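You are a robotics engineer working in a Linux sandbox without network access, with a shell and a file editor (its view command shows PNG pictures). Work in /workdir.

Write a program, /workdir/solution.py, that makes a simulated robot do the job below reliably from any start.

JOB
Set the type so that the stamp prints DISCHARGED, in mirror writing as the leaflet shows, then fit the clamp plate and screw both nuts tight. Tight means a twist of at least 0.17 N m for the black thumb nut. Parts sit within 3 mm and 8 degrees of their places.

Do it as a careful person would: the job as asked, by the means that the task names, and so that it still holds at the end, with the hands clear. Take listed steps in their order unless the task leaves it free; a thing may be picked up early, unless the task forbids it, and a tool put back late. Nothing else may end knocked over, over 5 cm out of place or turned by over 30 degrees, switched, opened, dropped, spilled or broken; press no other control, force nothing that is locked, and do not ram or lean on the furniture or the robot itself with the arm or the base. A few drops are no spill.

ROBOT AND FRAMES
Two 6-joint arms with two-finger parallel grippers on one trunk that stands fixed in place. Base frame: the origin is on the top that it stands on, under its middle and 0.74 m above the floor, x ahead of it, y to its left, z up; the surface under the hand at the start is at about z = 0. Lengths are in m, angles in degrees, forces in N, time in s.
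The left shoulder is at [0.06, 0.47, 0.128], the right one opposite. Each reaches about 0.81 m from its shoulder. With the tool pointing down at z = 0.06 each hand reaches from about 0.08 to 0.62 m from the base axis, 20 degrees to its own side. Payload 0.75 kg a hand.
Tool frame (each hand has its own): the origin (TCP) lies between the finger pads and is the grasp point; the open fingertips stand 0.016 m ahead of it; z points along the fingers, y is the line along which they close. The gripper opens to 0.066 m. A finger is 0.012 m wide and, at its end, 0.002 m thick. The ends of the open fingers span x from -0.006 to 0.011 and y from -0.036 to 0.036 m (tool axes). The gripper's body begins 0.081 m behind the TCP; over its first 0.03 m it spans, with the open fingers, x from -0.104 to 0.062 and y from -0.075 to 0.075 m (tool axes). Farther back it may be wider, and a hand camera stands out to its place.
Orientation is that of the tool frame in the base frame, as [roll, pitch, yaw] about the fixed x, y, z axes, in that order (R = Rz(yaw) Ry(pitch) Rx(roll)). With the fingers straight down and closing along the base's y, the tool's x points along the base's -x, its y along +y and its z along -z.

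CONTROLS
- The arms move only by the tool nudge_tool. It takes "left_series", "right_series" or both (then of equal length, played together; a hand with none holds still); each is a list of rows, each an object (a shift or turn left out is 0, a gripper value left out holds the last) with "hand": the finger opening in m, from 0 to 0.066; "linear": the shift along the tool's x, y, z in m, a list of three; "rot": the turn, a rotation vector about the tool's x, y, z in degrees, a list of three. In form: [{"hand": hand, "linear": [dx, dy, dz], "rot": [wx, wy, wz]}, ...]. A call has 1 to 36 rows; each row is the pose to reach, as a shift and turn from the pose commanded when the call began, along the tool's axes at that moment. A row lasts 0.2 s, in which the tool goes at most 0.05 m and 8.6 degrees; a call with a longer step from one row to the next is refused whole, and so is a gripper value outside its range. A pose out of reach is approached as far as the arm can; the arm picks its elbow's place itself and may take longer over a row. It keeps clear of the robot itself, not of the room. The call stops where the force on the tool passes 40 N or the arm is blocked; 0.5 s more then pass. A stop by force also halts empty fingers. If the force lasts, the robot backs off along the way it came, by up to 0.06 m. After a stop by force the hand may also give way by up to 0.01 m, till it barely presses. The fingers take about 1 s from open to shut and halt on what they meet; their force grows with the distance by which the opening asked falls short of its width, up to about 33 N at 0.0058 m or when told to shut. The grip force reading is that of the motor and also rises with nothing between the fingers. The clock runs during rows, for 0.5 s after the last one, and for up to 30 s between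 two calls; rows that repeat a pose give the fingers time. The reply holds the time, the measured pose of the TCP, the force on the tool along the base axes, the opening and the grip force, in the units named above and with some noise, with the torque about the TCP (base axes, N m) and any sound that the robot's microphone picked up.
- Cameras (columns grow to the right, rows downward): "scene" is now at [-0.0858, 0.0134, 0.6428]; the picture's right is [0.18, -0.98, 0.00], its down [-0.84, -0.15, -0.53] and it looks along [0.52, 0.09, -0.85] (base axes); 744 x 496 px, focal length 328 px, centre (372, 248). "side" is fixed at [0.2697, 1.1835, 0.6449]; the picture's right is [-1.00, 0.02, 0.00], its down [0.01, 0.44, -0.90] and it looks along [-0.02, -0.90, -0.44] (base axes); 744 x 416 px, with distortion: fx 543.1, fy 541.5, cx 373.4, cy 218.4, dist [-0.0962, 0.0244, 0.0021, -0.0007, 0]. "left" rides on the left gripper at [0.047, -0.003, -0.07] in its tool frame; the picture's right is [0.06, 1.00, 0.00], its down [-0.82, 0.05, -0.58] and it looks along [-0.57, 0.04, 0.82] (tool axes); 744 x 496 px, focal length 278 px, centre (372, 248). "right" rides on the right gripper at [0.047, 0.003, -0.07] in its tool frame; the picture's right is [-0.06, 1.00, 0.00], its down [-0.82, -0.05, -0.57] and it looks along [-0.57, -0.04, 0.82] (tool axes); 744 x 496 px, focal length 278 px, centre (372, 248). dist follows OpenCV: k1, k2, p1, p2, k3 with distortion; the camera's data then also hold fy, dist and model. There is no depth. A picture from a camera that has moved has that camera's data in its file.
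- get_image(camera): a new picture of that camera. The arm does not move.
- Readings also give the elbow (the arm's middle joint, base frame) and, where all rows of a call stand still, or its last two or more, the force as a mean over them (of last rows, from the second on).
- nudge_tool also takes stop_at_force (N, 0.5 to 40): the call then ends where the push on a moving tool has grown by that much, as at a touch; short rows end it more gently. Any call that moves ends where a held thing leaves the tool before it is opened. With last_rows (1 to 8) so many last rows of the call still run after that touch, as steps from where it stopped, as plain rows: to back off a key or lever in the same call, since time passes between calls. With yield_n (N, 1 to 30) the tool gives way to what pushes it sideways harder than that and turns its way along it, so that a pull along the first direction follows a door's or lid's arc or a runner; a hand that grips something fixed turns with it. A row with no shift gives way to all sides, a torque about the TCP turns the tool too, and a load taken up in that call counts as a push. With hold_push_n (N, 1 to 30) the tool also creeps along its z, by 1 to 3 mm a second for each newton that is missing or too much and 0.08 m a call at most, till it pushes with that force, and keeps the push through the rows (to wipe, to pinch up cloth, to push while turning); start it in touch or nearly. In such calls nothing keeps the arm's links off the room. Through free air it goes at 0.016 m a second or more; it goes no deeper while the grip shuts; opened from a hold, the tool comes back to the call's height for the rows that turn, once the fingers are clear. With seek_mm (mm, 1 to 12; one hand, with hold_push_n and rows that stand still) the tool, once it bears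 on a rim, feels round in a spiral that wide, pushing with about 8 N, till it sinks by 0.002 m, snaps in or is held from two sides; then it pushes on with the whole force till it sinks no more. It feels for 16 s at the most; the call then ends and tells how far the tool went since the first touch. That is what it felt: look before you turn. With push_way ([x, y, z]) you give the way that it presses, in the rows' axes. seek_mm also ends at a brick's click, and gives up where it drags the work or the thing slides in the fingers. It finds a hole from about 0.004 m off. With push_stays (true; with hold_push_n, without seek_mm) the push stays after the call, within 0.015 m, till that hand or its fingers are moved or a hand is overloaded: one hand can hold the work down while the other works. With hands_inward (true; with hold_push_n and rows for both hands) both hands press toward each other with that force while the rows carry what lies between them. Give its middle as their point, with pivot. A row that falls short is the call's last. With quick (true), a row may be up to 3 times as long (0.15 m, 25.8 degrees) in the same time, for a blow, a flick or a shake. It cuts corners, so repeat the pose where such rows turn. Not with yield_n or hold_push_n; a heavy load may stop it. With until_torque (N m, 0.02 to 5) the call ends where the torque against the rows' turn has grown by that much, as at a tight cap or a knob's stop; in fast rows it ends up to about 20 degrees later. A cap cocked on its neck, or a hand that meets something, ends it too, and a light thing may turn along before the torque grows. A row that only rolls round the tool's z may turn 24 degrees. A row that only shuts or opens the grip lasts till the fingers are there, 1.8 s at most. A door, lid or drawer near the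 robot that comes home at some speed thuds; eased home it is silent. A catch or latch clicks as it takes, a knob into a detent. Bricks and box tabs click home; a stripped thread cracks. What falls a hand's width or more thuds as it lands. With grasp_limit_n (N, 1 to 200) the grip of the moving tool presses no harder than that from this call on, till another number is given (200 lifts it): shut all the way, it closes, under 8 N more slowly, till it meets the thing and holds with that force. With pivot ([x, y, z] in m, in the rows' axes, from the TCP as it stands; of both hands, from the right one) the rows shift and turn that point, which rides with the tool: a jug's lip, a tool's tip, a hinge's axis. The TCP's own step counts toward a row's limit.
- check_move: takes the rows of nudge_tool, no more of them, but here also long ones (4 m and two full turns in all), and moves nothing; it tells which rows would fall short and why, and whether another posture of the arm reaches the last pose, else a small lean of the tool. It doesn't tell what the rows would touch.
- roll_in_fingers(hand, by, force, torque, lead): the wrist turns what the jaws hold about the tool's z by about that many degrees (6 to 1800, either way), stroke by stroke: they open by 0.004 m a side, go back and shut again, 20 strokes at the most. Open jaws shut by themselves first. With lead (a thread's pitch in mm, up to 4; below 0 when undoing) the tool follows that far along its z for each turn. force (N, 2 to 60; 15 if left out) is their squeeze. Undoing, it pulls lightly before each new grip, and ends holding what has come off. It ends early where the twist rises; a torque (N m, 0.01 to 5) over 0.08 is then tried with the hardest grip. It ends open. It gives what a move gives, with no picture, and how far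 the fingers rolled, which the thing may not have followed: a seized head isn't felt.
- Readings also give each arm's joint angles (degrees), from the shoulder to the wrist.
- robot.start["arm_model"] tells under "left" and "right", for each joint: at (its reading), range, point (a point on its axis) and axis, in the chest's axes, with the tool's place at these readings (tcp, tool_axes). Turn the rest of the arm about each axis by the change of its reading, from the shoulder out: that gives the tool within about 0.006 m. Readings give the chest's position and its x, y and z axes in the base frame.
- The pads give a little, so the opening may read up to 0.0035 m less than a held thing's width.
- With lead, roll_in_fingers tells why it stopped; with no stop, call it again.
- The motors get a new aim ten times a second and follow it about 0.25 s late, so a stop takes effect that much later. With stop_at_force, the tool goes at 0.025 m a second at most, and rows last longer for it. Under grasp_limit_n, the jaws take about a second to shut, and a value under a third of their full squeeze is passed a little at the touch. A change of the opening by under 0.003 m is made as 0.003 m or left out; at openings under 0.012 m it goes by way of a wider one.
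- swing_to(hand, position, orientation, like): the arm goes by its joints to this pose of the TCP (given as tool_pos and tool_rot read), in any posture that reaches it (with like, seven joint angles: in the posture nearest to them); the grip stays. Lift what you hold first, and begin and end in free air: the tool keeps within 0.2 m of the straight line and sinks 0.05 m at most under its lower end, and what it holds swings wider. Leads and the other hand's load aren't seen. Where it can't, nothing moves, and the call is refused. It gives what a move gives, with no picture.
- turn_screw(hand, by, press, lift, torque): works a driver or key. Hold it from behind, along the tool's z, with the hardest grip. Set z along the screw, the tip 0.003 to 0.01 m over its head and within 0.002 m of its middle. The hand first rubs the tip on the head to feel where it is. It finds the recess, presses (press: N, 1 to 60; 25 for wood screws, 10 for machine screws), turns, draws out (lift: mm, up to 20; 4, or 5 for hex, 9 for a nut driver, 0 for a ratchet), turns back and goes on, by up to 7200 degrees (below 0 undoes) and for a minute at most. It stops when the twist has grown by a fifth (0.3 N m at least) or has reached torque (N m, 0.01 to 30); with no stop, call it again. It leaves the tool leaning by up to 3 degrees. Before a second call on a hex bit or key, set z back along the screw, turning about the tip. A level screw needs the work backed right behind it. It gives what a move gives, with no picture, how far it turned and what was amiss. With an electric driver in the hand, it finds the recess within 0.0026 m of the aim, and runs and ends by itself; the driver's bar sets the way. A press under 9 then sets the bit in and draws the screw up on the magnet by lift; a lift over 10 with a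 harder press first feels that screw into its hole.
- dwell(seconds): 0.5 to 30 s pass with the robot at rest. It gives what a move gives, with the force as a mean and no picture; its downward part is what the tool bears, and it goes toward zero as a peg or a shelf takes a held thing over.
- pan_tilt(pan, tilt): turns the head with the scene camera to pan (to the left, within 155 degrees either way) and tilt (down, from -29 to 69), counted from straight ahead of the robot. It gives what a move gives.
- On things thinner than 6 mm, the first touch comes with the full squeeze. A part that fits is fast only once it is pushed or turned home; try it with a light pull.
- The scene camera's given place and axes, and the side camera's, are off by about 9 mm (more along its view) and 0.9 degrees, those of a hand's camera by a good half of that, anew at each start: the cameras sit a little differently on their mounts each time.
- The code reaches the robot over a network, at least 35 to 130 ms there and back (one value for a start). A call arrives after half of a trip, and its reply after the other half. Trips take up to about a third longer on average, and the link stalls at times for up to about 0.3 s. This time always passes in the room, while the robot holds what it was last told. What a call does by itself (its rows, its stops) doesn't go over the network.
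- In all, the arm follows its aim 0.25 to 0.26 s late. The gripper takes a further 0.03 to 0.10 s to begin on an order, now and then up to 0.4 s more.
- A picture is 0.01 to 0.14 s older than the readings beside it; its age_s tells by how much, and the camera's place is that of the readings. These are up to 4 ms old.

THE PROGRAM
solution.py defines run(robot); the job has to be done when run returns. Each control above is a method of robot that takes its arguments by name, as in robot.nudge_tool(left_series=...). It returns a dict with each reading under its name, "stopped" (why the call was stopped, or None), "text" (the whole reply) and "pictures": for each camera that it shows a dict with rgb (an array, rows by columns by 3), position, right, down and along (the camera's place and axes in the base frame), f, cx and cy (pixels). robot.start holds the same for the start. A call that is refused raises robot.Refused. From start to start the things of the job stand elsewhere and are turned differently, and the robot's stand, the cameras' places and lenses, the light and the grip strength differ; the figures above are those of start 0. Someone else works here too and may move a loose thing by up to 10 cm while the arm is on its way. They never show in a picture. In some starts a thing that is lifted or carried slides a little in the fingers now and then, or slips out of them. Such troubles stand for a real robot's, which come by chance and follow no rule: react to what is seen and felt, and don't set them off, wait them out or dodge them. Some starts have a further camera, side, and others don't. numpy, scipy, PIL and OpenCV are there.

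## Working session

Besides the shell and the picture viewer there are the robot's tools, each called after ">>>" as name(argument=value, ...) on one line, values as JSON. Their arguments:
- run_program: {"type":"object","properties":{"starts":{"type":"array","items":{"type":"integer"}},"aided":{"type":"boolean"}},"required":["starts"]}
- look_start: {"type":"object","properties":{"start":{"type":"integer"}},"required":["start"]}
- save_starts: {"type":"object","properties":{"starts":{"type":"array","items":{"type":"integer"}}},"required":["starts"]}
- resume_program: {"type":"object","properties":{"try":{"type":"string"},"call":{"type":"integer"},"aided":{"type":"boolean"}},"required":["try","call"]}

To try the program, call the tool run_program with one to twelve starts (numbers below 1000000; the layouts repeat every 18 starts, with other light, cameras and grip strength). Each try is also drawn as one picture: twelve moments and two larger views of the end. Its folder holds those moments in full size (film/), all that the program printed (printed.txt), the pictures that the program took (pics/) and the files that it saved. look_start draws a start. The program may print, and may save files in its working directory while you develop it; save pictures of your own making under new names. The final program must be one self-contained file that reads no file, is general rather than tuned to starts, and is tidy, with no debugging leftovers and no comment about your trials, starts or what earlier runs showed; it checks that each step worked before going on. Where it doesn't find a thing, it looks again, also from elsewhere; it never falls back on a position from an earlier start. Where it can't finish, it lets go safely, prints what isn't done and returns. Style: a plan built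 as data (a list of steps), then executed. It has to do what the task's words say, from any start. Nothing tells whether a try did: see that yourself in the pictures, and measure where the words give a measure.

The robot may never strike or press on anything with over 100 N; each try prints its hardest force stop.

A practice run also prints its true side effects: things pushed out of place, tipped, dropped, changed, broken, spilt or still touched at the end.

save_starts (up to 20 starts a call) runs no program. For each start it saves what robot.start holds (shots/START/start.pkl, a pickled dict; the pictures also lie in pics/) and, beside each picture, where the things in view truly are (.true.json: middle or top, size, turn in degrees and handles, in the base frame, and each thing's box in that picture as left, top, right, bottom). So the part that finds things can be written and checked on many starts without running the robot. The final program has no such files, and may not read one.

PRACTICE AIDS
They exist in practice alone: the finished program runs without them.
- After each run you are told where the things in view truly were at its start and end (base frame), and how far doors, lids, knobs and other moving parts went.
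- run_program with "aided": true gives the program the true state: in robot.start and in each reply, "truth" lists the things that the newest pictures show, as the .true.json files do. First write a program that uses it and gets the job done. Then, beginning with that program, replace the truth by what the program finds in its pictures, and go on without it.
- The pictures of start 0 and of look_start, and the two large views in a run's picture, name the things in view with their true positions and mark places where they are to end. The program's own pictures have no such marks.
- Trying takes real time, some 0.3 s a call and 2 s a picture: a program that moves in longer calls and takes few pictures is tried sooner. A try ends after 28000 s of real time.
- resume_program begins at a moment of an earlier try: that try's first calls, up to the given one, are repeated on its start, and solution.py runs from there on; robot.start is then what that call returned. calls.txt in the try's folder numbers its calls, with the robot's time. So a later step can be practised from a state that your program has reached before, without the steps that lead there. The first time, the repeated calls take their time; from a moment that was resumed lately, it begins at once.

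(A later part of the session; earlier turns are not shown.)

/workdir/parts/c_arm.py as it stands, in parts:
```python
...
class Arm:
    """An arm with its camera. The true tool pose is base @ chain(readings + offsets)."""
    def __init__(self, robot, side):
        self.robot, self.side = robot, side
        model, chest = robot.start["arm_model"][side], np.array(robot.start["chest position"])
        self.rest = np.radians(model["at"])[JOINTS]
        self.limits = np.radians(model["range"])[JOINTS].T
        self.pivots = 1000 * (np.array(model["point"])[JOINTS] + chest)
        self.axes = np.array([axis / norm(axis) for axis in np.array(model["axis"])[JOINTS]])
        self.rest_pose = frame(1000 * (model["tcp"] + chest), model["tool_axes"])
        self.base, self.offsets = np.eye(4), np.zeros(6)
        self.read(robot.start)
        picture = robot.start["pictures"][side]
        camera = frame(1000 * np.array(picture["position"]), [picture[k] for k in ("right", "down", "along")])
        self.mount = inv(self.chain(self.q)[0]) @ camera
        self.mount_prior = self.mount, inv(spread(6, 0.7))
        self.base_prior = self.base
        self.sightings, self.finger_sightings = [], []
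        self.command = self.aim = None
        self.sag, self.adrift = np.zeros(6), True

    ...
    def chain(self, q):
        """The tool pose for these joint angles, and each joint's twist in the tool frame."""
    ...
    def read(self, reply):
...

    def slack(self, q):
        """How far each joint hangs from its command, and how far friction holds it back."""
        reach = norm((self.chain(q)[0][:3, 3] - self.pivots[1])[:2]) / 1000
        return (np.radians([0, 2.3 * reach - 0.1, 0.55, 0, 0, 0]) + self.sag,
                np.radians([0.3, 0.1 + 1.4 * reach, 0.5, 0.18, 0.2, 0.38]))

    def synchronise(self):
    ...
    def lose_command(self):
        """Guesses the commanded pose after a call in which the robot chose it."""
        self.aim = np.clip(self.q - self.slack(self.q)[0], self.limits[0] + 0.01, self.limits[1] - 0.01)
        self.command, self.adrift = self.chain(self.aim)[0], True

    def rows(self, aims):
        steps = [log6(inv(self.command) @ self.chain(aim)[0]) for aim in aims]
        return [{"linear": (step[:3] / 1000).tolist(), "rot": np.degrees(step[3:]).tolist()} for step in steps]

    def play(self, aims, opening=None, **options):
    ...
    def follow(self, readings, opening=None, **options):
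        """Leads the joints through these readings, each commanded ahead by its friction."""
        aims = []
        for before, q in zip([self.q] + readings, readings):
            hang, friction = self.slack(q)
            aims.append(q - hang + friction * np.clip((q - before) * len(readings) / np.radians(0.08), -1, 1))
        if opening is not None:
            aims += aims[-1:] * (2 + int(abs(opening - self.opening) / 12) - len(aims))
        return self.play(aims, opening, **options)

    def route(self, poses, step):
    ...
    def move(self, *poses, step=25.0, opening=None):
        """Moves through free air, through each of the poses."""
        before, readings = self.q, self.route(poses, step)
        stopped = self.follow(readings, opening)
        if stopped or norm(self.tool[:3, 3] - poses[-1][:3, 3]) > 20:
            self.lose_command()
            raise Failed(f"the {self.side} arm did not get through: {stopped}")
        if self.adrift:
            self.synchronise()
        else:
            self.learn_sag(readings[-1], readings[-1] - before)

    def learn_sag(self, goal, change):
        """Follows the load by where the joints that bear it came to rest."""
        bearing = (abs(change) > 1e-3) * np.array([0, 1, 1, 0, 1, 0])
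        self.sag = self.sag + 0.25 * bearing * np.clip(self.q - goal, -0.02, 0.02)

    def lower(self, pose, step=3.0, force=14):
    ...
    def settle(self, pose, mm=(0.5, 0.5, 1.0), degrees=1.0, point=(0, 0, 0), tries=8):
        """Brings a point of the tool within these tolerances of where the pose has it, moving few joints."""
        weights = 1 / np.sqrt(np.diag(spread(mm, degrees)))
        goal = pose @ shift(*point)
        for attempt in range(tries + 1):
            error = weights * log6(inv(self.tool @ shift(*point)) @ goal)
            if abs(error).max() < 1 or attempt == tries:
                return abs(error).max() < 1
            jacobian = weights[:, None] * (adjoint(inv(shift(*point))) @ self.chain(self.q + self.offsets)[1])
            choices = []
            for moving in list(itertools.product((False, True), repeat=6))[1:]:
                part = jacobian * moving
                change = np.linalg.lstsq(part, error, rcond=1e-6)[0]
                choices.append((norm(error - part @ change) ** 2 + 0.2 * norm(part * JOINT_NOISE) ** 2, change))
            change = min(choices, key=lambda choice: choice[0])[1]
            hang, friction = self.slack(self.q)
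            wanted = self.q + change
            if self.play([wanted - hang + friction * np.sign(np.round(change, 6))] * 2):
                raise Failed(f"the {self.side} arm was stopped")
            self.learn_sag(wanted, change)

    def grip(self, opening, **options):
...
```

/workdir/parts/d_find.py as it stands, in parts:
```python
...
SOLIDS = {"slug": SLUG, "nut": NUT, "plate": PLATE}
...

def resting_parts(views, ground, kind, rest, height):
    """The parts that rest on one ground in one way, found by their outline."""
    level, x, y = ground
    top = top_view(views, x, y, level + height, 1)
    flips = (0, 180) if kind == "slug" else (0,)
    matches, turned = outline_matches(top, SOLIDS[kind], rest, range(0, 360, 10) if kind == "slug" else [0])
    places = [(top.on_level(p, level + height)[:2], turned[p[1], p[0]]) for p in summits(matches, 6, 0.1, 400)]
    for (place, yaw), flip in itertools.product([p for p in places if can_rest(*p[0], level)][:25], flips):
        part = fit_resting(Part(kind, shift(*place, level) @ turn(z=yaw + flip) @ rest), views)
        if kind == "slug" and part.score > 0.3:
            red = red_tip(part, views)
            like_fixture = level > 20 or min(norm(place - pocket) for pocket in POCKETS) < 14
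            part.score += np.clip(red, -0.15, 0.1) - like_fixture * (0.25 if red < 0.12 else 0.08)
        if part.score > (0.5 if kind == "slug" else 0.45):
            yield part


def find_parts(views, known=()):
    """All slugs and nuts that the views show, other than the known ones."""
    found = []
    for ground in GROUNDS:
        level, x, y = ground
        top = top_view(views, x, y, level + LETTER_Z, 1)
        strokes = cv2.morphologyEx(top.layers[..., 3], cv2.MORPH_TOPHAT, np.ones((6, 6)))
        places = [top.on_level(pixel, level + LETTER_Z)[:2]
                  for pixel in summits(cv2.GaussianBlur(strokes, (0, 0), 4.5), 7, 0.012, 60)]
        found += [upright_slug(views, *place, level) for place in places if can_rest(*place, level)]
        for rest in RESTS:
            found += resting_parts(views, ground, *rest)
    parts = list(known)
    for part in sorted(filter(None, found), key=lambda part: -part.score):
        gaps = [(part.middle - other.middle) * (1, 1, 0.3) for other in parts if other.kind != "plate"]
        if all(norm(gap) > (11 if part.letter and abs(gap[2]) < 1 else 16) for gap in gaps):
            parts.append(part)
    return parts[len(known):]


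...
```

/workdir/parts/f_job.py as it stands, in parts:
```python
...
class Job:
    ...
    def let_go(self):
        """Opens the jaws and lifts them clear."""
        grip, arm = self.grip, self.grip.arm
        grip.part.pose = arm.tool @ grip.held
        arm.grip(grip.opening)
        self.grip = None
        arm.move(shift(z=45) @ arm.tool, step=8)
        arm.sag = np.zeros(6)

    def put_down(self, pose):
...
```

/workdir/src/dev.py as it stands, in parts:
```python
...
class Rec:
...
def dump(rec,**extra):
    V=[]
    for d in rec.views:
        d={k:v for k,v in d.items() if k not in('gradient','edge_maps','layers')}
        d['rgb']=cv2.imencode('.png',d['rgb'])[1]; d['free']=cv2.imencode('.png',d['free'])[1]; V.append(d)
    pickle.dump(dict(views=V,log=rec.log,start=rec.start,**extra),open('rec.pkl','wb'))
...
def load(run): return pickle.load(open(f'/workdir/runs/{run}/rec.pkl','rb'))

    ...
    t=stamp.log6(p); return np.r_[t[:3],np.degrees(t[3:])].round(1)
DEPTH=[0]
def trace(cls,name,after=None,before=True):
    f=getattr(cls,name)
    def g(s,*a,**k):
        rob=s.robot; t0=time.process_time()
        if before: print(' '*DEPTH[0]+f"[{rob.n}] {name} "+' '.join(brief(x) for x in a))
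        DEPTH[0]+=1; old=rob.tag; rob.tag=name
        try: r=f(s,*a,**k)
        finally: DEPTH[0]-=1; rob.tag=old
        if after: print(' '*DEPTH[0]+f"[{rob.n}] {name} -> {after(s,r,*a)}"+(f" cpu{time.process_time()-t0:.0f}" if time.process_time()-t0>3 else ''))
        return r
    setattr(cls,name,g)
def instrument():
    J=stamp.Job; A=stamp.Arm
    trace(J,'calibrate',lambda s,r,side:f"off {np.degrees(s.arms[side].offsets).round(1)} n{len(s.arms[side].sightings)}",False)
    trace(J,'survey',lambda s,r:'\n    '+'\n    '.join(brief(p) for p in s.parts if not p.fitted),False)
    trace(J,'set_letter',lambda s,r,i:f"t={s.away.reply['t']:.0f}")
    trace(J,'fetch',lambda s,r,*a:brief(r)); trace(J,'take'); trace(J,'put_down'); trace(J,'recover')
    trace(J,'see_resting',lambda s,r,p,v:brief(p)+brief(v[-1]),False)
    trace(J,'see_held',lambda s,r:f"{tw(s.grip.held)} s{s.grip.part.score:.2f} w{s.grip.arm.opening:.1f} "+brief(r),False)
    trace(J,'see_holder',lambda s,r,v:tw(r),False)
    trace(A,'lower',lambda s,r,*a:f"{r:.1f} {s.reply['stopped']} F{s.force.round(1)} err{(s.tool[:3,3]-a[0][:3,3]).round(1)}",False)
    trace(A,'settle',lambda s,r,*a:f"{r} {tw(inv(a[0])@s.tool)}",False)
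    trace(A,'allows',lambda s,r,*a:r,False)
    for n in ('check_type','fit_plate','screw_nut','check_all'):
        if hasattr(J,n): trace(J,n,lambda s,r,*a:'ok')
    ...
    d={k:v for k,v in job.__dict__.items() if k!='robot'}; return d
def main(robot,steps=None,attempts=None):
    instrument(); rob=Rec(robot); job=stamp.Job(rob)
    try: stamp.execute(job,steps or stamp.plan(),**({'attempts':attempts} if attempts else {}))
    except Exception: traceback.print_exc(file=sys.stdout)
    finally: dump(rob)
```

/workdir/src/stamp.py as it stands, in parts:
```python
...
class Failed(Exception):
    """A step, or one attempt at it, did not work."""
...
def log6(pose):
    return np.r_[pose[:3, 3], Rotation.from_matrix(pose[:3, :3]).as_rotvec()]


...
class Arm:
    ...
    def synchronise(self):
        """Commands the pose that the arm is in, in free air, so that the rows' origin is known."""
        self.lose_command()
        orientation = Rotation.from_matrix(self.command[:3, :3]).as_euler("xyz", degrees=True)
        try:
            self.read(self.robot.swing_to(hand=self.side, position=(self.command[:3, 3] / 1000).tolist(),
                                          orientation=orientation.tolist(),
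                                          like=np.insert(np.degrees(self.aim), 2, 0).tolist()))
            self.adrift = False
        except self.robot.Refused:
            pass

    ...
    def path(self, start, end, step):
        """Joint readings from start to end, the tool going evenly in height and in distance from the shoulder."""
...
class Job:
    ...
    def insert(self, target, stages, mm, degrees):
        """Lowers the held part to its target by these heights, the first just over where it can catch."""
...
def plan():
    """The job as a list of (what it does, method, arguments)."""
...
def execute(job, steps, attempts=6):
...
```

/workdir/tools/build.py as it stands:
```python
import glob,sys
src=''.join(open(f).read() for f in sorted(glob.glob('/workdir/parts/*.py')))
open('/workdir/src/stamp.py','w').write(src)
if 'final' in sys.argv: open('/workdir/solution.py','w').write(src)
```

>>> run_program(starts=[2])

```text
start 2: the program ran to its end; ended at 529 s after 381 calls; force stops 0; side effects: none; picture: runs/013_start2/film.png
truly, at the start (base frame, m): letter d slug middle [0.163, -0.24, 0.025], turned -175.0 degrees; letter i slug middle [0.278, 0.3, 0.025], turned 131.0 degrees; letter s slug middle [0.159, -0.297, 0.025], turned -159.0 degrees; letter c slug middle [0.28, 0.26, 0.025], turned -100.0 degrees; letter h slug middle [0.119, -0.023, 0.025], turned -126.0 degrees; letter a slug middle [0.257, -0.266, 0.025], turned 46.0 degrees; letter r slug middle [0.312, 0.342, 0.025], turned 176.0 degrees; letter g slug middle [0.132, -0.085, 0.025], turned 73.0 degrees; letter e slug middle [0.087, 0.297, 0.025], turned 57.0 degrees; letter d slug middle [0.088, -0.273, 0.025], turned -175.0 degrees; brass clamp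 plate middle [0.295, 0.025, 0.021], turned -90.0 degrees; black thumb nut middle [0.116, 0.089, 0.016], turned -71.0 degrees; black thumb nut middle [0.261, -0.194, 0.016], turned -158.0 degrees; stamp leaflet middle [0.445, 0.025, 0.133], turned -90.0 degrees; letter n slug middle [0.23, -0.155, 0.025], turned -90.0 degrees; stamp holder middle [0.185, 0.025, 0.053], turned -90.0 degrees
truly, at the end (base frame, m): letter d slug middle [0.185, -0.035, 0.087], turned -90.0 degrees; letter i slug middle [0.096, 0.144, 0.025], turned 89.0 degrees; letter s slug middle [0.159, -0.297, 0.025], turned -159.0 degrees; letter c slug middle [0.28, 0.26, 0.025], turned -100.0 degrees; letter h slug middle [0.119, -0.023, 0.025], turned -126.0 degrees; letter a slug middle [0.257, -0.266, 0.025], turned 46.0 degrees; letter r slug middle [0.312, 0.342, 0.025], turned 176.0 degrees; letter g slug middle [0.132, -0.085, 0.025], turned 73.0 degrees; letter e slug middle [0.087, 0.297, 0.025], turned 57.0 degrees; letter d slug middle [0.174, -0.187, 0.025], turned -90.0 degrees; brass clamp plate middle [0.295, 0.025, 0.021], turned -90.0 degrees; black thumb nut middle [0.116, 0.089, 0.016], turned -71.0 degrees; black thumb nut middle [0.261, -0.194, 0.016], turned -158.0 degrees; stamp holder middle [0.185, 0.025, 0.053], turned -90.0 degrees; stamp board middle [0.205, 0.025, 0.032], turned -90.0 degrees; letter n slug middle [0.23, -0.155, 0.025], turned -90.0 degrees
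0.65 w14.9 <view n299 s0.71>
[299] see_holder -> [-0.   0.   0.3 -0.  -0.   0. ]
[307] settle -> False [-0.2 -3.5 -0.2  0.2 -0.9  0.2]
[308] lower -> 3.3 None F[-0.9  3.5  2.9] err[-3.5 -0.9  3.3]
[310] see_held -> [   0.4    0.2   33.1 -127.  -127.     1.1] s0.69 w14.9 <view n310 s0.72>
[310] see_holder -> [-0.   0.   0.3 -0.  -0.   0. ]
[318] settle -> False [-0.  -3.1 -1.1 -0.2  0.9  0. ]
[319] lower -> 3.2 None F[ 0.6 -2.3  2.7] err[-4.2 -2.4  3.2]
[321] see_held -> [   0.2    0.3   33.1 -127.1 -127.1    0.9] s0.68 w14.9 <view n321 s0.72>
[321] see_holder -> [-0.1  0.   0.3 -0.  -0.   0. ]
[329] settle -> False [ 0.6 -1.5 -0.1 -0.7 -0.9 -0. ]
[330] lower -> 3.0 None F[-1.2  4.7  2.1] err[-3.3 -0.8  3. ]
set letter 2, I: a slug does not go into its place
[331] recover 
 [332] put_down P[-85. 120.  10.]h0l0
  [334] see_held -> [   0.3    0.2   33.3 -127.  -127.     1. ] s0.73 w14.9 <view n334 s0.71>
  [336] lower -> 0.5 None F[-0.5  0.6  3.4] err[-3.6 -1.9  0.5]
  [339] see_resting -> <slug I [-88.9 118.9  23.7] hd-1 ln0 s0.60><view n339 s0.70>
[366] survey -> 
    <slug I [-89.4 119.1  24. ] hd1 ln0 s1.04>
    <slug E [-98.8 272.1  23.9] hd146 ln0 s1.02>
    <slug S [ -26.2 -322.4   24.1] hd112 ln0 s1.01>
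    <slug C [ 95.5 234.8  23.8] hd-11 ln0 s1.01>
    <slug R [127.6 317.4  23.9] hd-95 ln0 s1.00>
    <slug A [  71.7 -291.2   24. ] hd136 ln0 s1.00>
    <slug N [  45.3 -180.1   24.1] hd0 ln0 s0.98>
    <slug D [ -11.  -212.5   23.9] hd0 ln0 s0.96>
    <slug T [-55.4 180.4  23.9] hd-1 ln1 s0.93>
    <slug H [-66.2 -47.7  23.9] hd144 ln0 s0.88>
    <slug G [ -53.3 -109.9   24.2] hd164 ln0 s0.86>
    <nut None [-69.4  63.9  16.3] hd-0 ln1 s0.67>
    <nut None [  76.5 -218.9   16.2] hd-0 ln0 s0.65>
    <slug None [  5.6 -20.3  86.3] hd-91 ln90 s0.52>
    <plate None [110.3  -0.1  20.2] hd-0 ln1 s0.71> cpu15
[366] fetch <slug None [  5.6 -20.3  86.3] hd-91 ln90 s0.52> []
 [368] allows -> True
 [368] take <grip left ax0 op26 <slug None [  5.6 -20.3  86.3] hd-91 ln90 s0.52> held [ 16.8   0.   22.7 -93.2 -93.   50.1]>
  [371] see_resting -> <slug None [  3.4 -20.2  86.2] hd-90 ln90 s0.52><view n371 s0.74>
  [373] see_resting -> <slug None [  2.1 -20.4  86.2] hd-90 ln90 s0.46><view n373 s0.72>
  [377] settle -> False [-2.7  0.3 -1.9  0.1 -0.3 -0.2]
  [378] lower -> -2.1 None F[-1.1 -0.5  1. ] err[-4.6 -0.8 -2.1]
  [380] settle -> False [-2.8 -0.9 -0.   0.4  0.  -0.2]
set letter 2, I: the jaws did not close on a slug
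Not done: set letter 2, I; set letter 3, S
```

```bash
cd /workdir && head -n 95 runs/013_start2/printed.txt | cut -c1-170
```

```text
[52] fetch <slug D [ -97.6 -298.2   24. ] hd-86 ln0 s1.04> [P[  0.  -60.7  72. ]h0l0]
 [54] allows -> False
 [55] allows -> False
 [56] allows -> False
 [57] allows -> False
 [58] allows -> False
 [59] allows -> True
 [59] take <grip right ax0 op26 <slug D [ -97.6 -298.2   24. ] hd-86 ln0 s1.04> held [   0.3    0.1   33.2  127.2 -127.2    0. ]>
  [61] see_resting -> <slug D [ -97.2 -298.1   24. ] hd-85 ln0 s0.68><view n61 s0.82>
  [63] see_resting -> <slug D [ -97.2 -298.1   24. ] hd-85 ln0 s0.68><view n63 s0.78>
  [63] settle -> True [-0.4  0.6  0.   0.3 -0.1  0.3]
  [64] lower -> -0.3 None F[0.1 1.4 0.8] err[-0.   1.  -0.3]
  [64] settle -> True [-0.1  1.   0.3 -0.   0.2  0.3]
 [66] put_down P[ -10. -210.   10.]h0l0
  [68] see_held -> [  -0.3   -0.    32.7  127.3 -127.3   -0. ] s0.81 w14.9 <view n68 s0.66>
  [70] lower -> 1.2 None F[-1.5 -2.1  7.8] err[0.1 0.5 1.2]
  [73] see_resting -> <slug D [  -9.8 -210.    23.7] hd-0 ln0 s0.57><view n73 s0.67>
 [74] allows -> False
 [75] allows -> False
 [76] allows -> False
 [77] allows -> False
 [78] allows -> False
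 [79] allows -> True
 [79] take <grip right ax0 op26 <slug D [  -9.8 -210.    23.7] hd-0 ln0 s0.57> held [   0.2   -0.    33.2 -127.2  127.2   -0.1]>
  [81] see_resting -> <slug D [  -9.8 -210.1   23.6] hd-0 ln0 s0.59><view n81 s0.67>
  [83] see_resting -> <slug D [  -9.7 -210.    23.6] hd0 ln0 s0.60><view n83 s0.64>
  [83] settle -> True [-0.8  0.4  0.9  0.1  0.1  0.9]
  [84] lower -> -0.2 None F[-0.3  1.3  0.7] err[ 0.7  1.  -0.2]
  [86] settle -> True [ 0.1 -0.4  0.5 -0.3  0.4  0.1]
 [88] put_down P[ -10. -210.   10.]h0l0
  [90] see_held -> [   0.5   -0.    33.   127.3 -127.3   -0.1] s0.82 w14.9 <view n90 s0.66>
  [92] lower -> 0.5 None F[-0.9 -0.6  6.2] err[-0.1  0.2  0.5]
  [95] see_resting -> <slug D [ -10.  -210.4   23.6] hd-0 ln0 s0.61><view n95 s0.67>
 [96] allows -> False
 [97] allows -> False
 [98] allows -> False
 [99] allows -> False
 [100] allows -> False
 [101] allows -> True
 [101] take <grip right ax0 op26 <slug D [ -10.  -210.4   23.6] hd-0 ln0 s0.61> held [   0.2    0.    33.2 -127.2  127.2   -0.2]>
  [103] see_resting -> <slug D [ -10.1 -210.5   23.6] hd-0 ln0 s0.61><view n103 s0.67>
  [105] see_resting -> <slug D [ -10.  -210.4   23.5] hd-0 ln1 s0.58><view n105 s0.65>
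  [105] settle -> True [-0.   0.4  0.8  0.3  0.3  0.5]
  [106] lower -> -0.6 None F[-0.1  0.2  1.6] err[ 0.1  0.9 -0.6]
  [106] settle -> True [-0.9 -0.1  0.6  0.3  0.  -0. ]
 [108] put_down P[ -10. -210.   10.]h0l0
  [110] see_held -> [   0.2    0.    32.3  127.2 -127.2   -0.2] s0.80 w14.9 <view n110 s0.66>
  [112] lower -> 0.5 None F[ 0.2 -0.9  7. ] err[0.6 0.7 0.5]
  [115] see_resting -> <slug D [  -9.3 -209.7   23.7] hd-0 ln0 s0.61><view n115 s0.67>
 [116] allows -> False
 [117] allows -> False
 [118] allows -> False
 [119] allows -> False
 [120] allows -> False
 [121] allows -> True
 [121] take <grip right ax0 op26 <slug D [  -9.3 -209.7   23.7] hd-0 ln0 s0.61> held [   0.2   -0.    33.2 -127.1  127.1   -0.3]>
  [123] see_resting -> <slug D [  -9.5 -209.8   23.6] hd-0 ln0 s0.59><view n123 s0.67>
  [125] see_resting -> <slug D [  -9.4 -209.6   23.5] hd-0 ln0 s0.58><view n125 s0.63>
  [127] settle -> True [-0.3  0.3  0.3  0.1 -0.1  0.2]
  [128] lower -> -0.2 None F[-0.6 -0.   0.7] err[ 0.4 -0.1 -0.2]
  [128] settle -> True [ 0.1 -0.4  0.2 -0.1 -0.   0. ]
 [130] put_down P[ -10. -210.   10.]h0l0
  [132] see_held -> [   0.    -0.    33.   127.2 -127.2   -0.2] s0.82 w14.9 <view n132 s0.66>
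  [134] lower -> 0.5 stopped in row 5 (right hand): the force on the tool changed by as much as was asked; the commanded pose now lies on the row's line, as far along as 
  [138] see_resting -> <slug D [ -10.9 -212.4   23.6] hd-0 ln0 s0.65><view n138 s0.68>
set letter 1, D: there is no way to take a slug
[138] recover 
[165] survey -> 
    <slug E [-98.8 271.9  23.9] hd146 ln0 s1.11>
    <slug C [ 95.6 235.   24. ] hd-11 ln0 s1.04>
    <slug I [ 93.5 275.3  24.1] hd40 ln0 s1.04>
    <slug T [-55.1 179.9  23.9] hd0 ln0 s1.01>
    <slug H [-66.2 -48.   24.1] hd144 ln0 s1.00>
    <slug A [  72.  -291.4   24.1] hd136 ln0 s0.99>
    <slug R [127.5 317.4  24. ] hd-95 ln0 s0.97>
    <slug D [ -22.1 -265.1   23.7] hd-85 ln0 s0.97>
    <slug S [ -26.1 -322.3   24.1] hd112 ln0 s0.97>
    <slug G [ -53. -110.   24.] hd164 ln0 s0.96>
    <slug N [  45.3 -179.8   24. ] hd1 ln1 s0.96>
    <slug D [ -10.8 -212.5   23.9] hd0 ln0 s0.94>
    <nut None [-69.1  63.8  16.2] hd0 ln0 s0.67>
    <nut None [  76.3 -218.8   16.1] hd-0 ln1 s0.67>
    <plate None [110.4   0.2  20.2] hd-0 ln0 s0.67> cpu14
[165] fetch <slug D [ -22.1 -265.1   23.7] hd-85 ln0 s0.97> [P[  0.  -60.7  72. ]h0l0]
 [167] allows -> False
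 [168] allows -> False
 [169] allows -> False
 [170] allows -> False
 [171] allows -> False
 [172] allows -> True
 [172] take <grip right ax0 op26 <slug D [ -22.1 -265.1   23.7] hd-85 ln0 s0.97> held [   0.2    0.    33.2 -127.2  127.2   -0.3]>
  [174] see_resting -> <slug D [ -21.8 -264.9   23.7] hd-85 ln0 s0.71><view n174 s0.78>
  [176] see_resting -> <slug D [ -21.8 -264.9   23.8] hd-85 ln0 s0.62><view n176 s0.79>
  [176] settle -> True [-0.3  0.7  0.6 -0.3 -0.   0.2]
  [177] lower -> -0.3 None F[ 0.7 -0.2  1.5] err[ 0.1  1.5 -0.3]
```

```bash
cd /workdir && python - <<'E'
import sys; sys.path[:0]=['src']
from dev import *
R=load('013_start2')
for n,name,kw,r in R['log']:
    if name=='check_move' and n<80: print(n,r['text'][:420])
E
sed -n 95,200p runs/013_start2/printed.txt | cut -c1-150
```

```text
54 right hand would fall short: row 16, 17, 18 (row 16: joint 6 at its end (1 is at the shoulder); short by 0.007 m and 85.0 degrees; another posture of the arm reaches the last pose)
55 right hand would fall short: row 16, 17, 18 (row 16: joint 6 at its end (1 is at the shoulder); short by 0.007 m and 85.0 degrees; another posture of the arm reaches the last pose)
56 right hand would fall short: row 17, 18, 19 (row 17: joint 6 at its end (1 is at the shoulder); short by 0.007 m and 80.0 degrees; another posture of the arm reaches the last pose)
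57 right hand would fall short: row 17, 18, 19 (row 17: joint 6 at its end (1 is at the shoulder); short by 0.007 m and 80.0 degrees; another posture of the arm reaches the last pose)
58 right hand would fall short: row 16, 17, 18 (row 16: joint 6 at its end (1 is at the shoulder); short by 0.007 m and 85.0 degrees; another posture of the arm reaches the last pose)
59 every row is in reach
74 right hand would fall short: row 17, 18, 19 (row 17: joint 6 at its end (1 is at the shoulder); short by 0.002 m and 20.0 degrees; another posture of the arm reaches the last pose)
75 right hand would fall short: row 17, 18, 19 (row 17: joint 6 at its end (1 is at the shoulder); short by 0.002 m and 20.0 degrees; another posture of the arm reaches the last pose)
76 right hand would fall short: row 17, 18, 19 (row 17: joint 6 at its end (1 is at the shoulder); short by 0.002 m and 19.0 degrees; another posture of the arm reaches the last pose)
77 right hand would fall short: row 17, 18, 19 (row 17: joint 6 at its end (1 is at the shoulder); short by 0.002 m and 19.0 degrees; another posture of the arm reaches the last pose)
78 right hand would fall short: row 17, 18, 19 (row 17: joint 6 at its end (1 is at the shoulder); short by 0.002 m and 20.0 degrees; another posture of the arm reaches the last pose)
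79 every row is in reach
  [177] lower -> -0.3 None F[ 0.7 -0.2  1.5] err[ 0.1  1.5 -0.3]
  [177] settle -> True [-0.2  1.5  0.3  0.  -0.4 -0.4]
 [179] put_down P[ -10. -270.   10.]h0l0
  [181] see_held -> [   0.2    0.    32.9  127.2 -127.2   -0.1] s0.69 w14.9 <view n181 s0.69>
  [183] lower -> 1.0 None F[-0.6 -1.6  9.2] err[0.2 0.7 1. ]
  [186] see_resting -> <slug D [  -9.8 -269.8   23.7] hd-1 ln0 s0.60><view n186 s0.70>
 [187] allows -> False
 [188] allows -> False
 [189] allows -> False
 [190] allows -> False
 [191] allows -> False
 [192] allows -> True
 [192] take <grip right ax0 op26 <slug D [  -9.8 -269.8   23.7] hd-1 ln0 s0.60> held [   0.2   -0.    33.2 -127.1  127.1   -0.3]>
  [194] see_resting -> <slug D [  -9.8 -269.8   23.7] hd-1 ln0 s0.67><view n194 s0.70>
  [196] see_resting -> <slug D [  -9.7 -269.6   23.6] hd-0 ln0 s0.60><view n196 s0.71>
  [197] settle -> True [ 0.7 -0.3  1.3 -0.1  0.1  0.1]
  [198] lower -> -0.3 None F[ 0.6  0.2 -0. ] err[ 0.4 -0.3 -0.3]
  [198] settle -> True [ 0.3 -0.4  0.3 -0.   0.1  0.1]
 [200] put_down P[ -10. -270.   10.]h0l0
  [202] see_held -> [  -0.3   -0.    32.9  127.3 -127.3   -0. ] s0.70 w14.9 <view n202 s0.70>
  [204] lower -> 0.4 None F[-0.8 -1.6  5. ] err[-0.5  0.   0.4]
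  [207] see_resting -> <slug D [ -10.5 -270.6   23.7] hd0 ln0 s0.63><view n207 s0.71>
 [208] allows -> False
 [209] allows -> False
 [210] allows -> True
 [210] take <grip right ax0 op26 <slug D [ -10.5 -270.6   23.7] hd0 ln0 s0.63> held [   4.6    0.    32.9 -122.  -122.    10.9]>
  [213] see_resting -> <slug D [ -10.6 -270.9   23.6] hd-0 ln0 s0.67><view n213 s0.79>
  [215] see_resting -> <slug D [ -10.5 -271.    23.8] hd-0 ln0 s0.61><view n215 s0.77>
  [215] settle -> True [-0.1 -0.1 -0.1  0.1 -0.3  0.4]
  [216] lower -> -0.2 None F[0.3 0.1 1.2] err[ 1.2  0.4 -0.2]
  [216] settle -> True [ 0.4  1.2  0.2 -0.1  0.1  0. ]
[218] fetch -> P[  0.  -60.7  72. ]h0l0 cpu4
[220] see_held -> [   3.9    0.    32.6 -121.9 -121.9   11. ] s0.57 w14.9 <view n220 s0.72>
[220] see_holder -> [-0.2  0.   0.2 -0.  -0.  -0.1]
[222] see_held -> [   3.7    0.1   32.5 -121.9 -121.9   11. ] s0.44 w14.9 <view n222 s0.68>
[222] see_holder -> [-0.1  0.1  0.2 -0.1 -0.  -0. ]
[223] settle -> True [ 0.  -0.5 -0.3 -0.2  0.   0.1]
[224] lower -> -0.9 None F[ 0.2 -0.3  1.6] err[ 0.4 -0.5 -0.9]
[225] lower -> 0.5 None F[-0.2 -2.3  4.1] err[ 0.4 -0.4  0.5]
[228] fetch <slug I [ 93.5 275.3  24.1] hd40 ln0 s1.04> [P[  0.  -47.2  72. ]h0l0 P[  0.  -47.2  72. ]h180l0]
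 [231] allows -> True
 [231] take <grip left ax0 op26 <slug I [ 93.5 275.3  24.1] hd40 ln0 s1.04> held [  0.2   0.1  33.2 127.1 127.1  -0. ]>
  [233] see_resting -> <slug I [ 93.3 275.2  24. ] hd41 ln0 s0.64><view n233 s0.82>
  [235] see_resting -> <slug I [ 93.4 275.1  23.9] hd41 ln1 s0.63><view n235 s0.82>
  [236] settle -> True [ 0.1 -0.5  0.5  0.2 -0.1  0. ]
  [237] lower -> -1.2 None F[ 0.3 -0.3  1.1] err[-1.5 -0.9 -1.2]
  [238] settle -> True [-0.2 -1.4  0.5 -0.2 -0.2  0. ]
[240] fetch -> P[  0.  -47.2  72. ]h0l0
[242] see_held -> [   0.5   -0.    32.8 -127.1 -127.1    0.4] s0.70 w14.9 <view n242 s0.75>
[242] see_holder -> [-0.1 -0.   0.2 -0.  -0.   0. ]
[244] see_held -> [   0.4    0.    32.7 -127.  -127.1    0.6] s0.57 w14.9 <view n244 s0.72>
[244] see_holder -> [-0.1  0.1  0.2 -0.1 -0.   0. ]
[252] settle -> False [-1.1 -3.7 -0.6  0.   0.5  0.1]
[253] lower -> 3.8 None F[ 0.2 -3.   1.6] err[-5.1 -1.3  3.8]
[255] see_held -> [   0.4    0.1   32.9 -127.  -127.1    0.6] s0.68 w14.9 <view n255 s0.71>
[255] see_holder -> [-0.1  0.   0.3 -0.  -0.   0. ]
[263] settle -> False [-0.9 -1.4 -0.4 -1.  -0.   0. ]
[264] lower -> 3.5 None F[ 0.5 -1.1 10.4] err[-3.6 -1.6  3.5]
[266] see_held -> [   0.4    0.1   33.  -127.  -127.     0.8] s0.67 w14.9 <view n266 s0.72>
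[266] see_holder -> [-0.   0.   0.3 -0.  -0.   0. ]
[274] settle -> False [-1.  -2.5  0.9  0.3  0.1 -0. ]
[275] lower -> 3.7 None F[ 1.5 -2.7  4. ] err[-2.6 -0.8  3.7]
[277] see_held -> [   0.4    0.2   33.  -126.9 -127.     1. ] s0.57 w14.9 <view n277 s0.71>
[277] see_holder -> [-0.1  0.1  0.3 -0.1 -0.  -0. ]
[285] settle -> False [-0.2 -1.7 -0.3 -0.4  0.3  0.1]
[286] lower -> 3.4 None F[ 0.2 -0.2  9.1] err[-3.2 -1.9  3.4]
[288] see_held -> [   0.4    0.2   32.9 -126.9 -127.     1.1] s0.67 w14.9 <view n288 s0.71>
[288] see_holder -> [-0.1  0.1  0.3 -0.1 -0.   0. ]
[296] settle -> False [-1.3 -3.7  0.1  0.4  0.3 -0. ]
[297] lower -> 3.6 None F[ 0.3 -3.8  2.1] err[-3.  -1.3  3.6]
[299] see_held -> [   0.3    0.2   32.9 -127.  -127.1    0.8] s0.65 w14.9 <view n299 s0.71>
[299] see_holder -> [-0.   0.   0.3 -0.  -0.   0. ]
[307] settle -> False [-0.2 -3.5 -0.2  0.2 -0.9  0.2]
[308] lower -> 3.3 None F[-0.9  3.5  2.9] err[-3.5 -0.9  3.3]
[310] see_held -> [   0.4    0.2   33.1 -127.  -127.     1.1] s0.69 w14.9 <view n310 s0.72>
[310] see_holder -> [-0.   0.   0.3 -0.  -0.   0. ]
[318] settle -> False [-0.  -3.1 -1.1 -0.2  0.9  0. ]
[319] lower -> 3.2 None F[ 0.6 -2.3  2.7] err[-4.2 -2.4  3.2]
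[321] see_held -> [   0.2    0.3   33.1 -127.1 -127.1    0.9] s0.68 w14.9 <view n321 s0.72>
[321] see_holder -> [-0.1  0.   0.3 -0.  -0.   0. ]
[329] settle -> False [ 0.6 -1.5 -0.1 -0.7 -0.9 -0. ]
[330] lower -> 3.0 None F[-1.2  4.7  2.1] err[-3.3 -0.8  3. ]
set letter 2, I: a slug does not go into its place
[331] recover 
 [332] put_down P[-85. 120.  10.]h0l0
  [334] see_held -> [   0.3    0.2   33.3 -127.  -127.     1. ] s0.73 w14.9 <view n334 s0.71>
  [336] lower -> 0.5 None F[-0.5  0.6  3.4] err[-3.6 -1.9  0.5]
  [339] see_resting -> <slug I [-88.9 118.9  23.7] hd-1 ln0 s0.60><view n339 s0.70>
[366] survey -> 
    <slug I [-89.4 119.1  24. ] hd1 ln0 s1.04>
    <slug E [-98.8 272.1  23.9] hd146 ln0 s1.02>
    <slug S [ -26.2 -322.4   24.1] hd112 ln0 s1.01>
    <slug C [ 95.5 234.8  23.8] hd-11 ln0 s1.01>
    <slug R [127.6 317.4  23.9] hd-95 ln0 s1.00>
    <slug A [  71.7 -291.2   24. ] hd136 ln0 s1.00>
    <slug N [  45.3 -180.1   24.1] hd0 ln0 s0.98>
    <slug D [ -11.  -212.5   23.9] hd0 ln0 s0.96>
    <slug T [-55.4 180.4  23.9] hd-1 ln1 s0.93>
    <slug H [-66.2 -47.7  23.9] hd144 ln0 s0.88>
    <slug G [ -53.3 -109.9   24.2] hd164 ln0 s0.86>
    <nut None [-69.4  63.9  16.3] hd-0 ln1 s0.67>
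    <nut None [  76.5 -218.9   16.2] hd-0 ln0 s0.65>
    <slug None [  5.6 -20.3  86.3] hd-91 ln90 s0.52>
    <plate None [110.3  -0.1  20.2] hd-0 ln1 s0.71> cpu15
[366] fetch <slug None [  5.6 -20.3  86.3] hd-91 ln90 s0.52> []
 [368] allows -> True
```

```bash
cd /workdir && sed -n '1,8p;240,256p' runs/013_start2/calls.txt | cut -c1-200; python - <<'E'
import sys; sys.path[:0]=['src']
from dev import *
R=load('013_start2')
for n,name,kw,r in R['log']:
    if (236<n<266 or n<5) and 'left_tool_pos' in r: print(n,name,np.array(r['left_joint angles']),np.array(r['left_tool_pos'])*1e3,r['left_wrist_force'],r['text'][:60].replace('\n',' '))
print([ (n,name,kw.get('hand')) for n,name,kw,r in R['log'] if name=='swing_to'])
E
```

```text
1 0.8 s swing_to
2 4.8 s nudge_tool
3 5.6 s swing_to
4 9.2 s nudge_tool
5 10.3 s pan_tilt
6 10.3 s get_image
7 16.4 s nudge_tool
8 16.5 s get_image
240 351.5 s nudge_tool
241 356.6 s nudge_tool
242 356.7 s get_image
243 358.3 s nudge_tool
244 358.3 s get_image
245 359.6 s nudge_tool
246 360.6 s nudge_tool
247 361.6 s nudge_tool
248 362.6 s nudge_tool
249 363.5 s nudge_tool
250 364.5 s nudge_tool
251 365.5 s nudge_tool
252 366.5 s nudge_tool
253 367.9 s nudge_tool
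254 369.0 s nudge_tool
255 369.1 s get_image
256 370.3 s nudge_tool
1 swing_to [ 51.1  13.3   0.   65.9   0.  102.1  50.7] [321.9 145.5 262.8] [0.1, -0.5, 0.1] t: 0.8 left_tool_pos: [0.3219, 0.1455, 0.2628] left_tool_rot
2 nudge_tool [  0.1 -21.6   0.  101.8  -0.1  99.9  -0.1] [300. 470. 280.] [1.0, -0.2, 2.4] t: 4.8 left_tool_pos: [0.3, 0.47, 0.28] left_tool_rot: [179.
3 swing_to [  0.1 -21.7   0.  101.9  -0.1 100.   -0.2] [299.7 469.9 279.9] [1.7, -1.0, 1.0] t: 5.6 left_tool_pos: [0.2997, 0.4699, 0.2799] left_tool_rot
4 nudge_tool [  0.1 -21.7   0.  101.9  -0.1 100.   -0.2] [299.7 469.9 279.9] [1.6, -0.4, 1.8] t: 9.2 left_tool_pos: [0.2997, 0.4699, 0.2799] left_tool_rot
237 nudge_tool [ 37.3  -3.1   0.  132.    2.1  51.4 -10.5] [275.8 298.   42.9] [0.3, -0.3, 1.1] t: 347.4 left_tool_pos: [0.2758, 0.298, 0.0429] left_tool_ro
238 nudge_tool [ 37.6  -3.2   0.  132.    1.6  51.3  -9.9] [276.3 297.9  43.5] [1.3, -0.4, -0.8] t: 348.4 left_tool_pos: [0.2763, 0.2979, 0.0435] left_tool_r
239 nudge_tool [ 37.6  -3.3   0.  132.    1.8  51.4  -9.9] [275.9 297.6  43.6] [0.3, -0.2, 0.3] t: 349.9 left_tool_pos: [0.2759, 0.2976, 0.0436] left_tool_r
240 nudge_tool [ 37.6  -7.7   0.  128.7   1.9  59.4 -10.2] [274.5 297.7  79.4] [0.3, 0.3, -1.1] t: 351.5 left_tool_pos: [0.2745, 0.2977, 0.0794] left_tool_r
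241 nudge_tool [ 75.6  31.4   0.   61.5   2.4  87.2 -13.7] [177.4 -22.5 138.1] [-1.1, 0.8, 0.5] t: 356.6 left_tool_pos: [0.1774, -0.0225, 0.1381] left_tool_
243 nudge_tool [ 75.2  31.4   0.   64.9   2.4  83.4 -13.6] [181.8 -21.7 120.7] [1.6, -4.3, 0.6] t: 358.3 left_tool_pos: [0.1818, -0.0217, 0.1207] left_tool_
245 nudge_tool [ 75.4  31.7   0.   64.9   1.9  84.  -13.2] [181.2 -19.9 117.5] [-0.9, 1.7, 1.0] t: 359.6 left_tool_pos: [0.1812, -0.0199, 0.1175] left_tool_
246 nudge_tool [ 75.3  31.7   0.   64.9   2.2  83.7 -13.6] [180.6 -21.  117.9] [-0.2, -1.1, -1.3] t: 360.6 left_tool_pos: [0.1806, -0.021, 0.1179] left_tool_r
247 nudge_tool [ 75.3  31.5   0.   64.9   2.4  83.2 -13.6] [180.8 -22.7 120.3] [0.5, -3.3, -1.2] t: 361.6 left_tool_pos: [0.1808, -0.0227, 0.1203] left_tool_
248 nudge_tool [ 75.4  31.5   0.   64.9   1.7  83.6 -12.9] [181.4 -21.2 120. ] [0.6, -1.2, -1.1] t: 362.6 left_tool_pos: [0.1814, -0.0212, 0.12] left_tool_ro
249 nudge_tool [ 75.4  31.5   0.   64.9   2.   84.  -13.4] [180.1 -20.1 120.4] [-0.7, -0.9, -0.2] t: 363.5 left_tool_pos: [0.1801, -0.0201, 0.1204] left_tool_
250 nudge_tool [ 75.4  31.5   0.   64.9   2.   83.2 -13.4] [180.6 -23.  120.3] [0.6, -3.5, 0.5] t: 364.5 left_tool_pos: [0.1806, -0.023, 0.1203] left_tool_r
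251 nudge_tool [ 75.4  31.5   0.   64.9   2.2  84.  -13.4] [180.1 -20.4 120.3] [-0.2, 0.5, 0.1] t: 365.5 left_tool_pos: [0.1801, -0.0204, 0.1203] left_tool_
252 nudge_tool [ 75.4  31.5   0.   64.9   2.2  83.9 -13.4] [180.2 -20.8 120.3] [-0.3, 0.6, 0.0] t: 366.5 left_tool_pos: [0.1802, -0.0208, 0.1203] left_tool_
253 nudge_tool [ 75.3  31.    0.   66.3   2.8  82.2 -13.7] [178.8 -21.1 117.6] [0.2, -3.0, 1.6] t: 367.9 left_tool_pos: [0.1788, -0.0211, 0.1176] left_tool_
254 nudge_tool [ 75.1  31.    0.   65.6   2.6  83.1 -13.9] [181.4 -20.2 120.2] [-0.6, 2.6, -1.2] t: 369.0 left_tool_pos: [0.1814, -0.0202, 0.1202] left_tool_
256 nudge_tool [ 75.1  31.    0.   65.5   2.2  82.6 -13.3] [182.7 -21.5 120.5] [0.3, -1.4, 0.9] t: 370.3 left_tool_pos: [0.1827, -0.0215, 0.1205] left_tool_
257 nudge_tool [ 75.2  31.    0.   65.6   2.   83.3 -13.3] [181.8 -19.5 120.3] [0.2, -0.3, -1.1] t: 371.3 left_tool_pos: [0.1818, -0.0195, 0.1203] left_tool_
258 nudge_tool [ 75.5  31.    0.   65.6   1.6  83.  -13.1] [181.3 -20.5 120.2] [-0.5, 0.3, 0.0] t: 372.3 left_tool_pos: [0.1813, -0.0205, 0.1202] left_tool_
259 nudge_tool [ 75.3  31.    0.   65.5   2.5  83.  -13.3] [180.  -21.2 120.4] [-0.5, 0.2, -0.6] t: 373.3 left_tool_pos: [0.18, -0.0212, 0.1204] left_tool_ro
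260 nudge_tool [ 75.3  31.    0.   65.6   2.   83.  -13.3] [181.6 -20.5 120.6] [1.7, 0.0, -1.1] t: 374.2 left_tool_pos: [0.1816, -0.0205, 0.1206] left_tool_
261 nudge_tool [ 75.3  31.    0.   65.5   1.8  82.9 -13.3] [182.  -20.6 120.5] [0.4, 0.8, 1.0] t: 375.2 left_tool_pos: [0.182, -0.0206, 0.1205] left_tool_r
262 nudge_tool [ 75.4  31.    0.   65.5   1.8  83.2 -13.2] [181.4 -19.7 120.3] [0.2, -1.1, 0.2] t: 376.2 left_tool_pos: [0.1814, -0.0197, 0.1203] left_tool_
263 nudge_tool [ 75.4  31.    0.   65.6   1.4  82.9 -13.1] [182.4 -20.8 120.1] [0.6, -0.7, -0.3] t: 377.1 left_tool_pos: [0.1824, -0.0208, 0.1201] left_tool_
264 nudge_tool [ 75.2  31.1   0.   66.    2.6  82.3 -13.9] [180.2 -21.6 117.4] [0.6, -1.1, 10.4] t: 378.8 left_tool_pos: [0.1802, -0.0216, 0.1174] left_tool_
265 nudge_tool [ 75.1  31.1   0.   65.8   2.6  83.1 -13.5] [180.8 -19.5 118.5] [-0.7, 1.8, -0.5] t: 380.0 left_tool_pos: [0.1808, -0.0195, 0.1185] left_tool_
[(1, 'swing_to', 'left'), (3, 'swing_to', 'right'), (137, 'swing_to', 'right')]
```

```bash
cd /workdir && python - <<'E'
p='parts/c_arm.py'; s=open(p).read()
s=s.replace("self.sag, self.adrift = np.zeros(6), True","self.lag, self.adrift = np.zeros((2, 6)), True")
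s=s.replace('''    def slack(self, q):
        """How far each joint hangs from its command, and how far friction holds it back."""
        reach = norm((self.chain(q)[0][:3, 3] - self.pivots[1])[:2]) / 1000
        return (np.radians([0, 2.3 * reach - 0.1, 0.55, 0, 0, 0]) + self.sag,
                np.radians([0.3, 0.1 + 1.4 * reach, 0.5, 0.18, 0.2, 0.38]))
''','''    def aim_for(self, q, ways=0):
        """The command that brings the joints to q against weight and friction, each moving up (1) or down (-1)."""
        reach = norm((self.chain(q)[0][:3, 3] - self.pivots[1])[:2]) / 1000
        hang = np.radians([0, 2.3 * reach - 0.1, 0.55, 0, 0, 0]) + self.lag.mean(0)
        friction = np.radians([0.3, 0.1 + 1.4 * reach, 0.5, 0.18, 0.2, 0.38]) + (self.lag[0] - self.lag[1]) / 2
        return q - hang + ways * np.maximum(friction, 0)
''')
s=s.replace("np.clip(self.q - self.slack(self.q)[0], self.limits[0]","np.clip(self.aim_for(self.q), self.limits[0]")
s=s.replace('''        aims = []
        for before, q in zip([self.q] + readings, readings):
            hang, friction = self.slack(q)
            aims.append(q - hang + friction * np.clip((q - before) * len(readings) / np.radians(0.08), -1, 1))
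''','''        aims = [self.aim_for(q, np.clip((q - before) * len(readings) / np.radians(0.08), -1, 1))
                for before, q in zip([self.q] + readings, readings)]
''')
s=s.replace('''        before, readings = self.q, self.route(poses, step)
''','''        readings = [self.q] + self.route(poses, step)
''').replace("stopped = self.follow(readings, opening)","stopped = self.follow(readings[1:], opening)")
s=s.replace('''            self.learn_sag(readings[-1], readings[-1] - before)

    def learn_sag(self, goal, change):
        """Follows the load by where the joints that bear it came to rest."""
        bearing = (abs(change) > 1e-3) * np.array([0, 1, 1, 0, 1, 0])
        self.sag = self.sag + 0.25 * bearing * np.clip(self.q - goal, -0.02, 0.02)
''','''            self.learn_lag(readings[-1], readings[-1] - readings[-2], 0.15)

    def learn_lag(self, goal, change, rate):
        """Follows load and friction by where the joints came to rest, on their way down and on their way up."""
        share = np.array([change < 0, change > 0]) + 0.4 * np.array([change > 0, change < 0])
        self.lag += rate * share * (abs(change) > 2e-4) * np.clip(self.q - goal, -0.02, 0.02)
''')
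s=s.replace('''            hang, friction = self.slack(self.q)
            wanted = self.q + change
            if self.play([wanted - hang + friction * np.sign(np.round(change, 6))] * 2):
                raise Failed(f"the {self.side} arm was stopped")
            self.learn_sag(wanted, change)
''','''            wanted = self.q + change
            if self.play([self.aim_for(wanted, np.sign(np.round(change, 6)))] * 2):
                raise Failed(f"the {self.side} arm was stopped")
            self.learn_lag(wanted, change, 0.3)
''')
s=s.replace('''        steps = [log6(inv(self.command) @ self.chain(aim)[0]) for aim in aims]
        return [{"linear": (step[:3] / 1000).tolist(), "rot": np.degrees(step[3:]).tolist()} for step in steps]
''','''        rows, last = [], np.zeros(3)
        for aim in aims:
            step = log6(inv(self.command) @ self.chain(aim)[0])
            other_way = step[3:] * (1 - 2 * np.pi / (norm(step[3:]) + 1e-9))
            last = min(step[3:], other_way, key=lambda rotation: norm(rotation - last))
            rows.append({"linear": (step[:3] / 1000).tolist(), "rot": np.degrees(last).tolist()})
        return rows
''')
open(p,'w').write(s)
p='parts/f_job.py'; s=open(p).read()
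s=s.replace("        arm.sag = np.zeros(6)\n","")
open(p,'w').write(s)
p='parts/d_find.py'; s=open(p).read()
print(s[s.index("def resting_parts"):s.index("def find_parts")])
E
cat >> src/dev.py <<'E'
_play=stamp.Arm.play
def play(a,aims,*x,**k):
    q0=a.q; aim0=a.aim; r=_play(a,aims,*x,**k)
    a.robot.plays.append((a.robot.n,a.side,a.robot.tag,q0,aim0,aims[-1],a.q,len(aims),r,a.lag.copy())); return r
stamp.Arm.play=play
def save_state(job):
    rob=job.robot; job.robot=None
    for a in job.arms.values(): a.robot=None; a.finger_sightings=[]; a.reply={k:v for k,v in a.reply.items() if k not in('pictures','truth')}
    pickle.dump(job,open(f'state_{rob.n}.pkl','wb'))
    job.robot=rob
    for a in job.arms.values(): a.robot=rob
def main(robot,steps=None,attempts=None,resume=None):
    instrument(); rob=Rec(robot); rob.plays=[]
    if resume:
        job=pickle.load(open('/workdir/runs/%s/state_%d.pkl'%resume,'rb')); job.robot=rob; rob.n=resume[1]
        for a in job.arms.values(): a.robot=rob
        for p in job.parts: p.solid=stamp.SOLIDS[p.kind]
    else: job=stamp.Job(rob)
    def saving(name,f):
        def g(job,*a):
            if job.surveys: save_state(job); print(f'== [{rob.n}] {name}')
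            return f(job,*a)
        return g
    steps=[(n,saving(n,getattr(stamp.Job,f.__name__)),a) for n,f,a in (steps or stamp.plan())]
    try: stamp.execute(job,steps,**({'attempts':attempts} if attempts else {}))
    except Exception: traceback.print_exc(file=sys.stdout)
    finally: dump(rob,plays=rob.plays)
E
python - <<'E'
p='/workdir/src/dev.py'; s=open(p).read()
i=s.index("def main(robot,steps=None,attempts=None):"); j=s.index("_play=stamp.Arm.play")
s=s[:i]+s[j:]
s=s.replace("    setattr(cls,name,g)","    g.__name__=name; setattr(cls,name,g)")
# quiet: trace goes to a file, only steps' troubles to stdout
s=s.replace("DEPTH=[0]","DEPTH=[0]\nimport builtins\ndef print(*a,**k):\n    with open('trace.txt','a') as f: builtins.print(*a,file=f)\ndef loud(*a):\n    print('!!',*a); builtins.print(*a)\nstamp.print=loud")
s=s.replace("except Exception: traceback.print_exc(file=sys.stdout)","except Exception: loud(traceback.format_exc()[-900:])")
s=s.replace("{s.reply['stopped']} F","{'STOP' if s.reply['stopped'] else ''} F")
open(p,'w').write(s)
E
python tools/build.py
```

```text
def resting_parts(views, ground, kind, rest, height):
    """The parts that rest on one ground in one way, found by their outline."""
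    level, x, y = ground
    top = top_view(views, x, y, level + height, 1)
    flips = (0, 180) if kind == "slug" else (0,)
    matches, turned = outline_matches(top, SOLIDS[kind], rest, range(0, 360, 10) if kind == "slug" else [0])
    places = [(top.on_level(p, level + height)[:2], turned[p[1], p[0]]) for p in summits(matches, 6, 0.1, 400)]
    for (place, yaw), flip in itertools.product([p for p in places if can_rest(*p[0], level)][:25], flips):
        part = fit_resting(Part(kind, shift(*place, level) @ turn(z=yaw + flip) @ rest), views)
        if kind == "slug" and part.score > 0.3:
            red = red_tip(part, views)
            like_fixture = level > 20 or min(norm(place - pocket) for pocket in POCKETS) < 14
            part.score += np.clip(red, -0.15, 0.1) - like_fixture * (0.25 if red < 0.12 else 0.08)
        if part.score > (0.5 if kind == "slug" else 0.45):
            yield part
```

```bash
cd /workdir && python - <<'E'
p='parts/d_find.py'; s=open(p).read()
s=s.replace("(0.25 if red < 0.12 else 0.08)","(0.25 if red < 0.12 else 0.12)")
open(p,'w').write(s)
E
python tools/build.py
cat > solution.py <<'E'
import sys; sys.path.insert(0,'/workdir/src')
import dev,stamp
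def run(robot): dev.main(robot,stamp.plan(),2)
E
```

```text
(no output)
```

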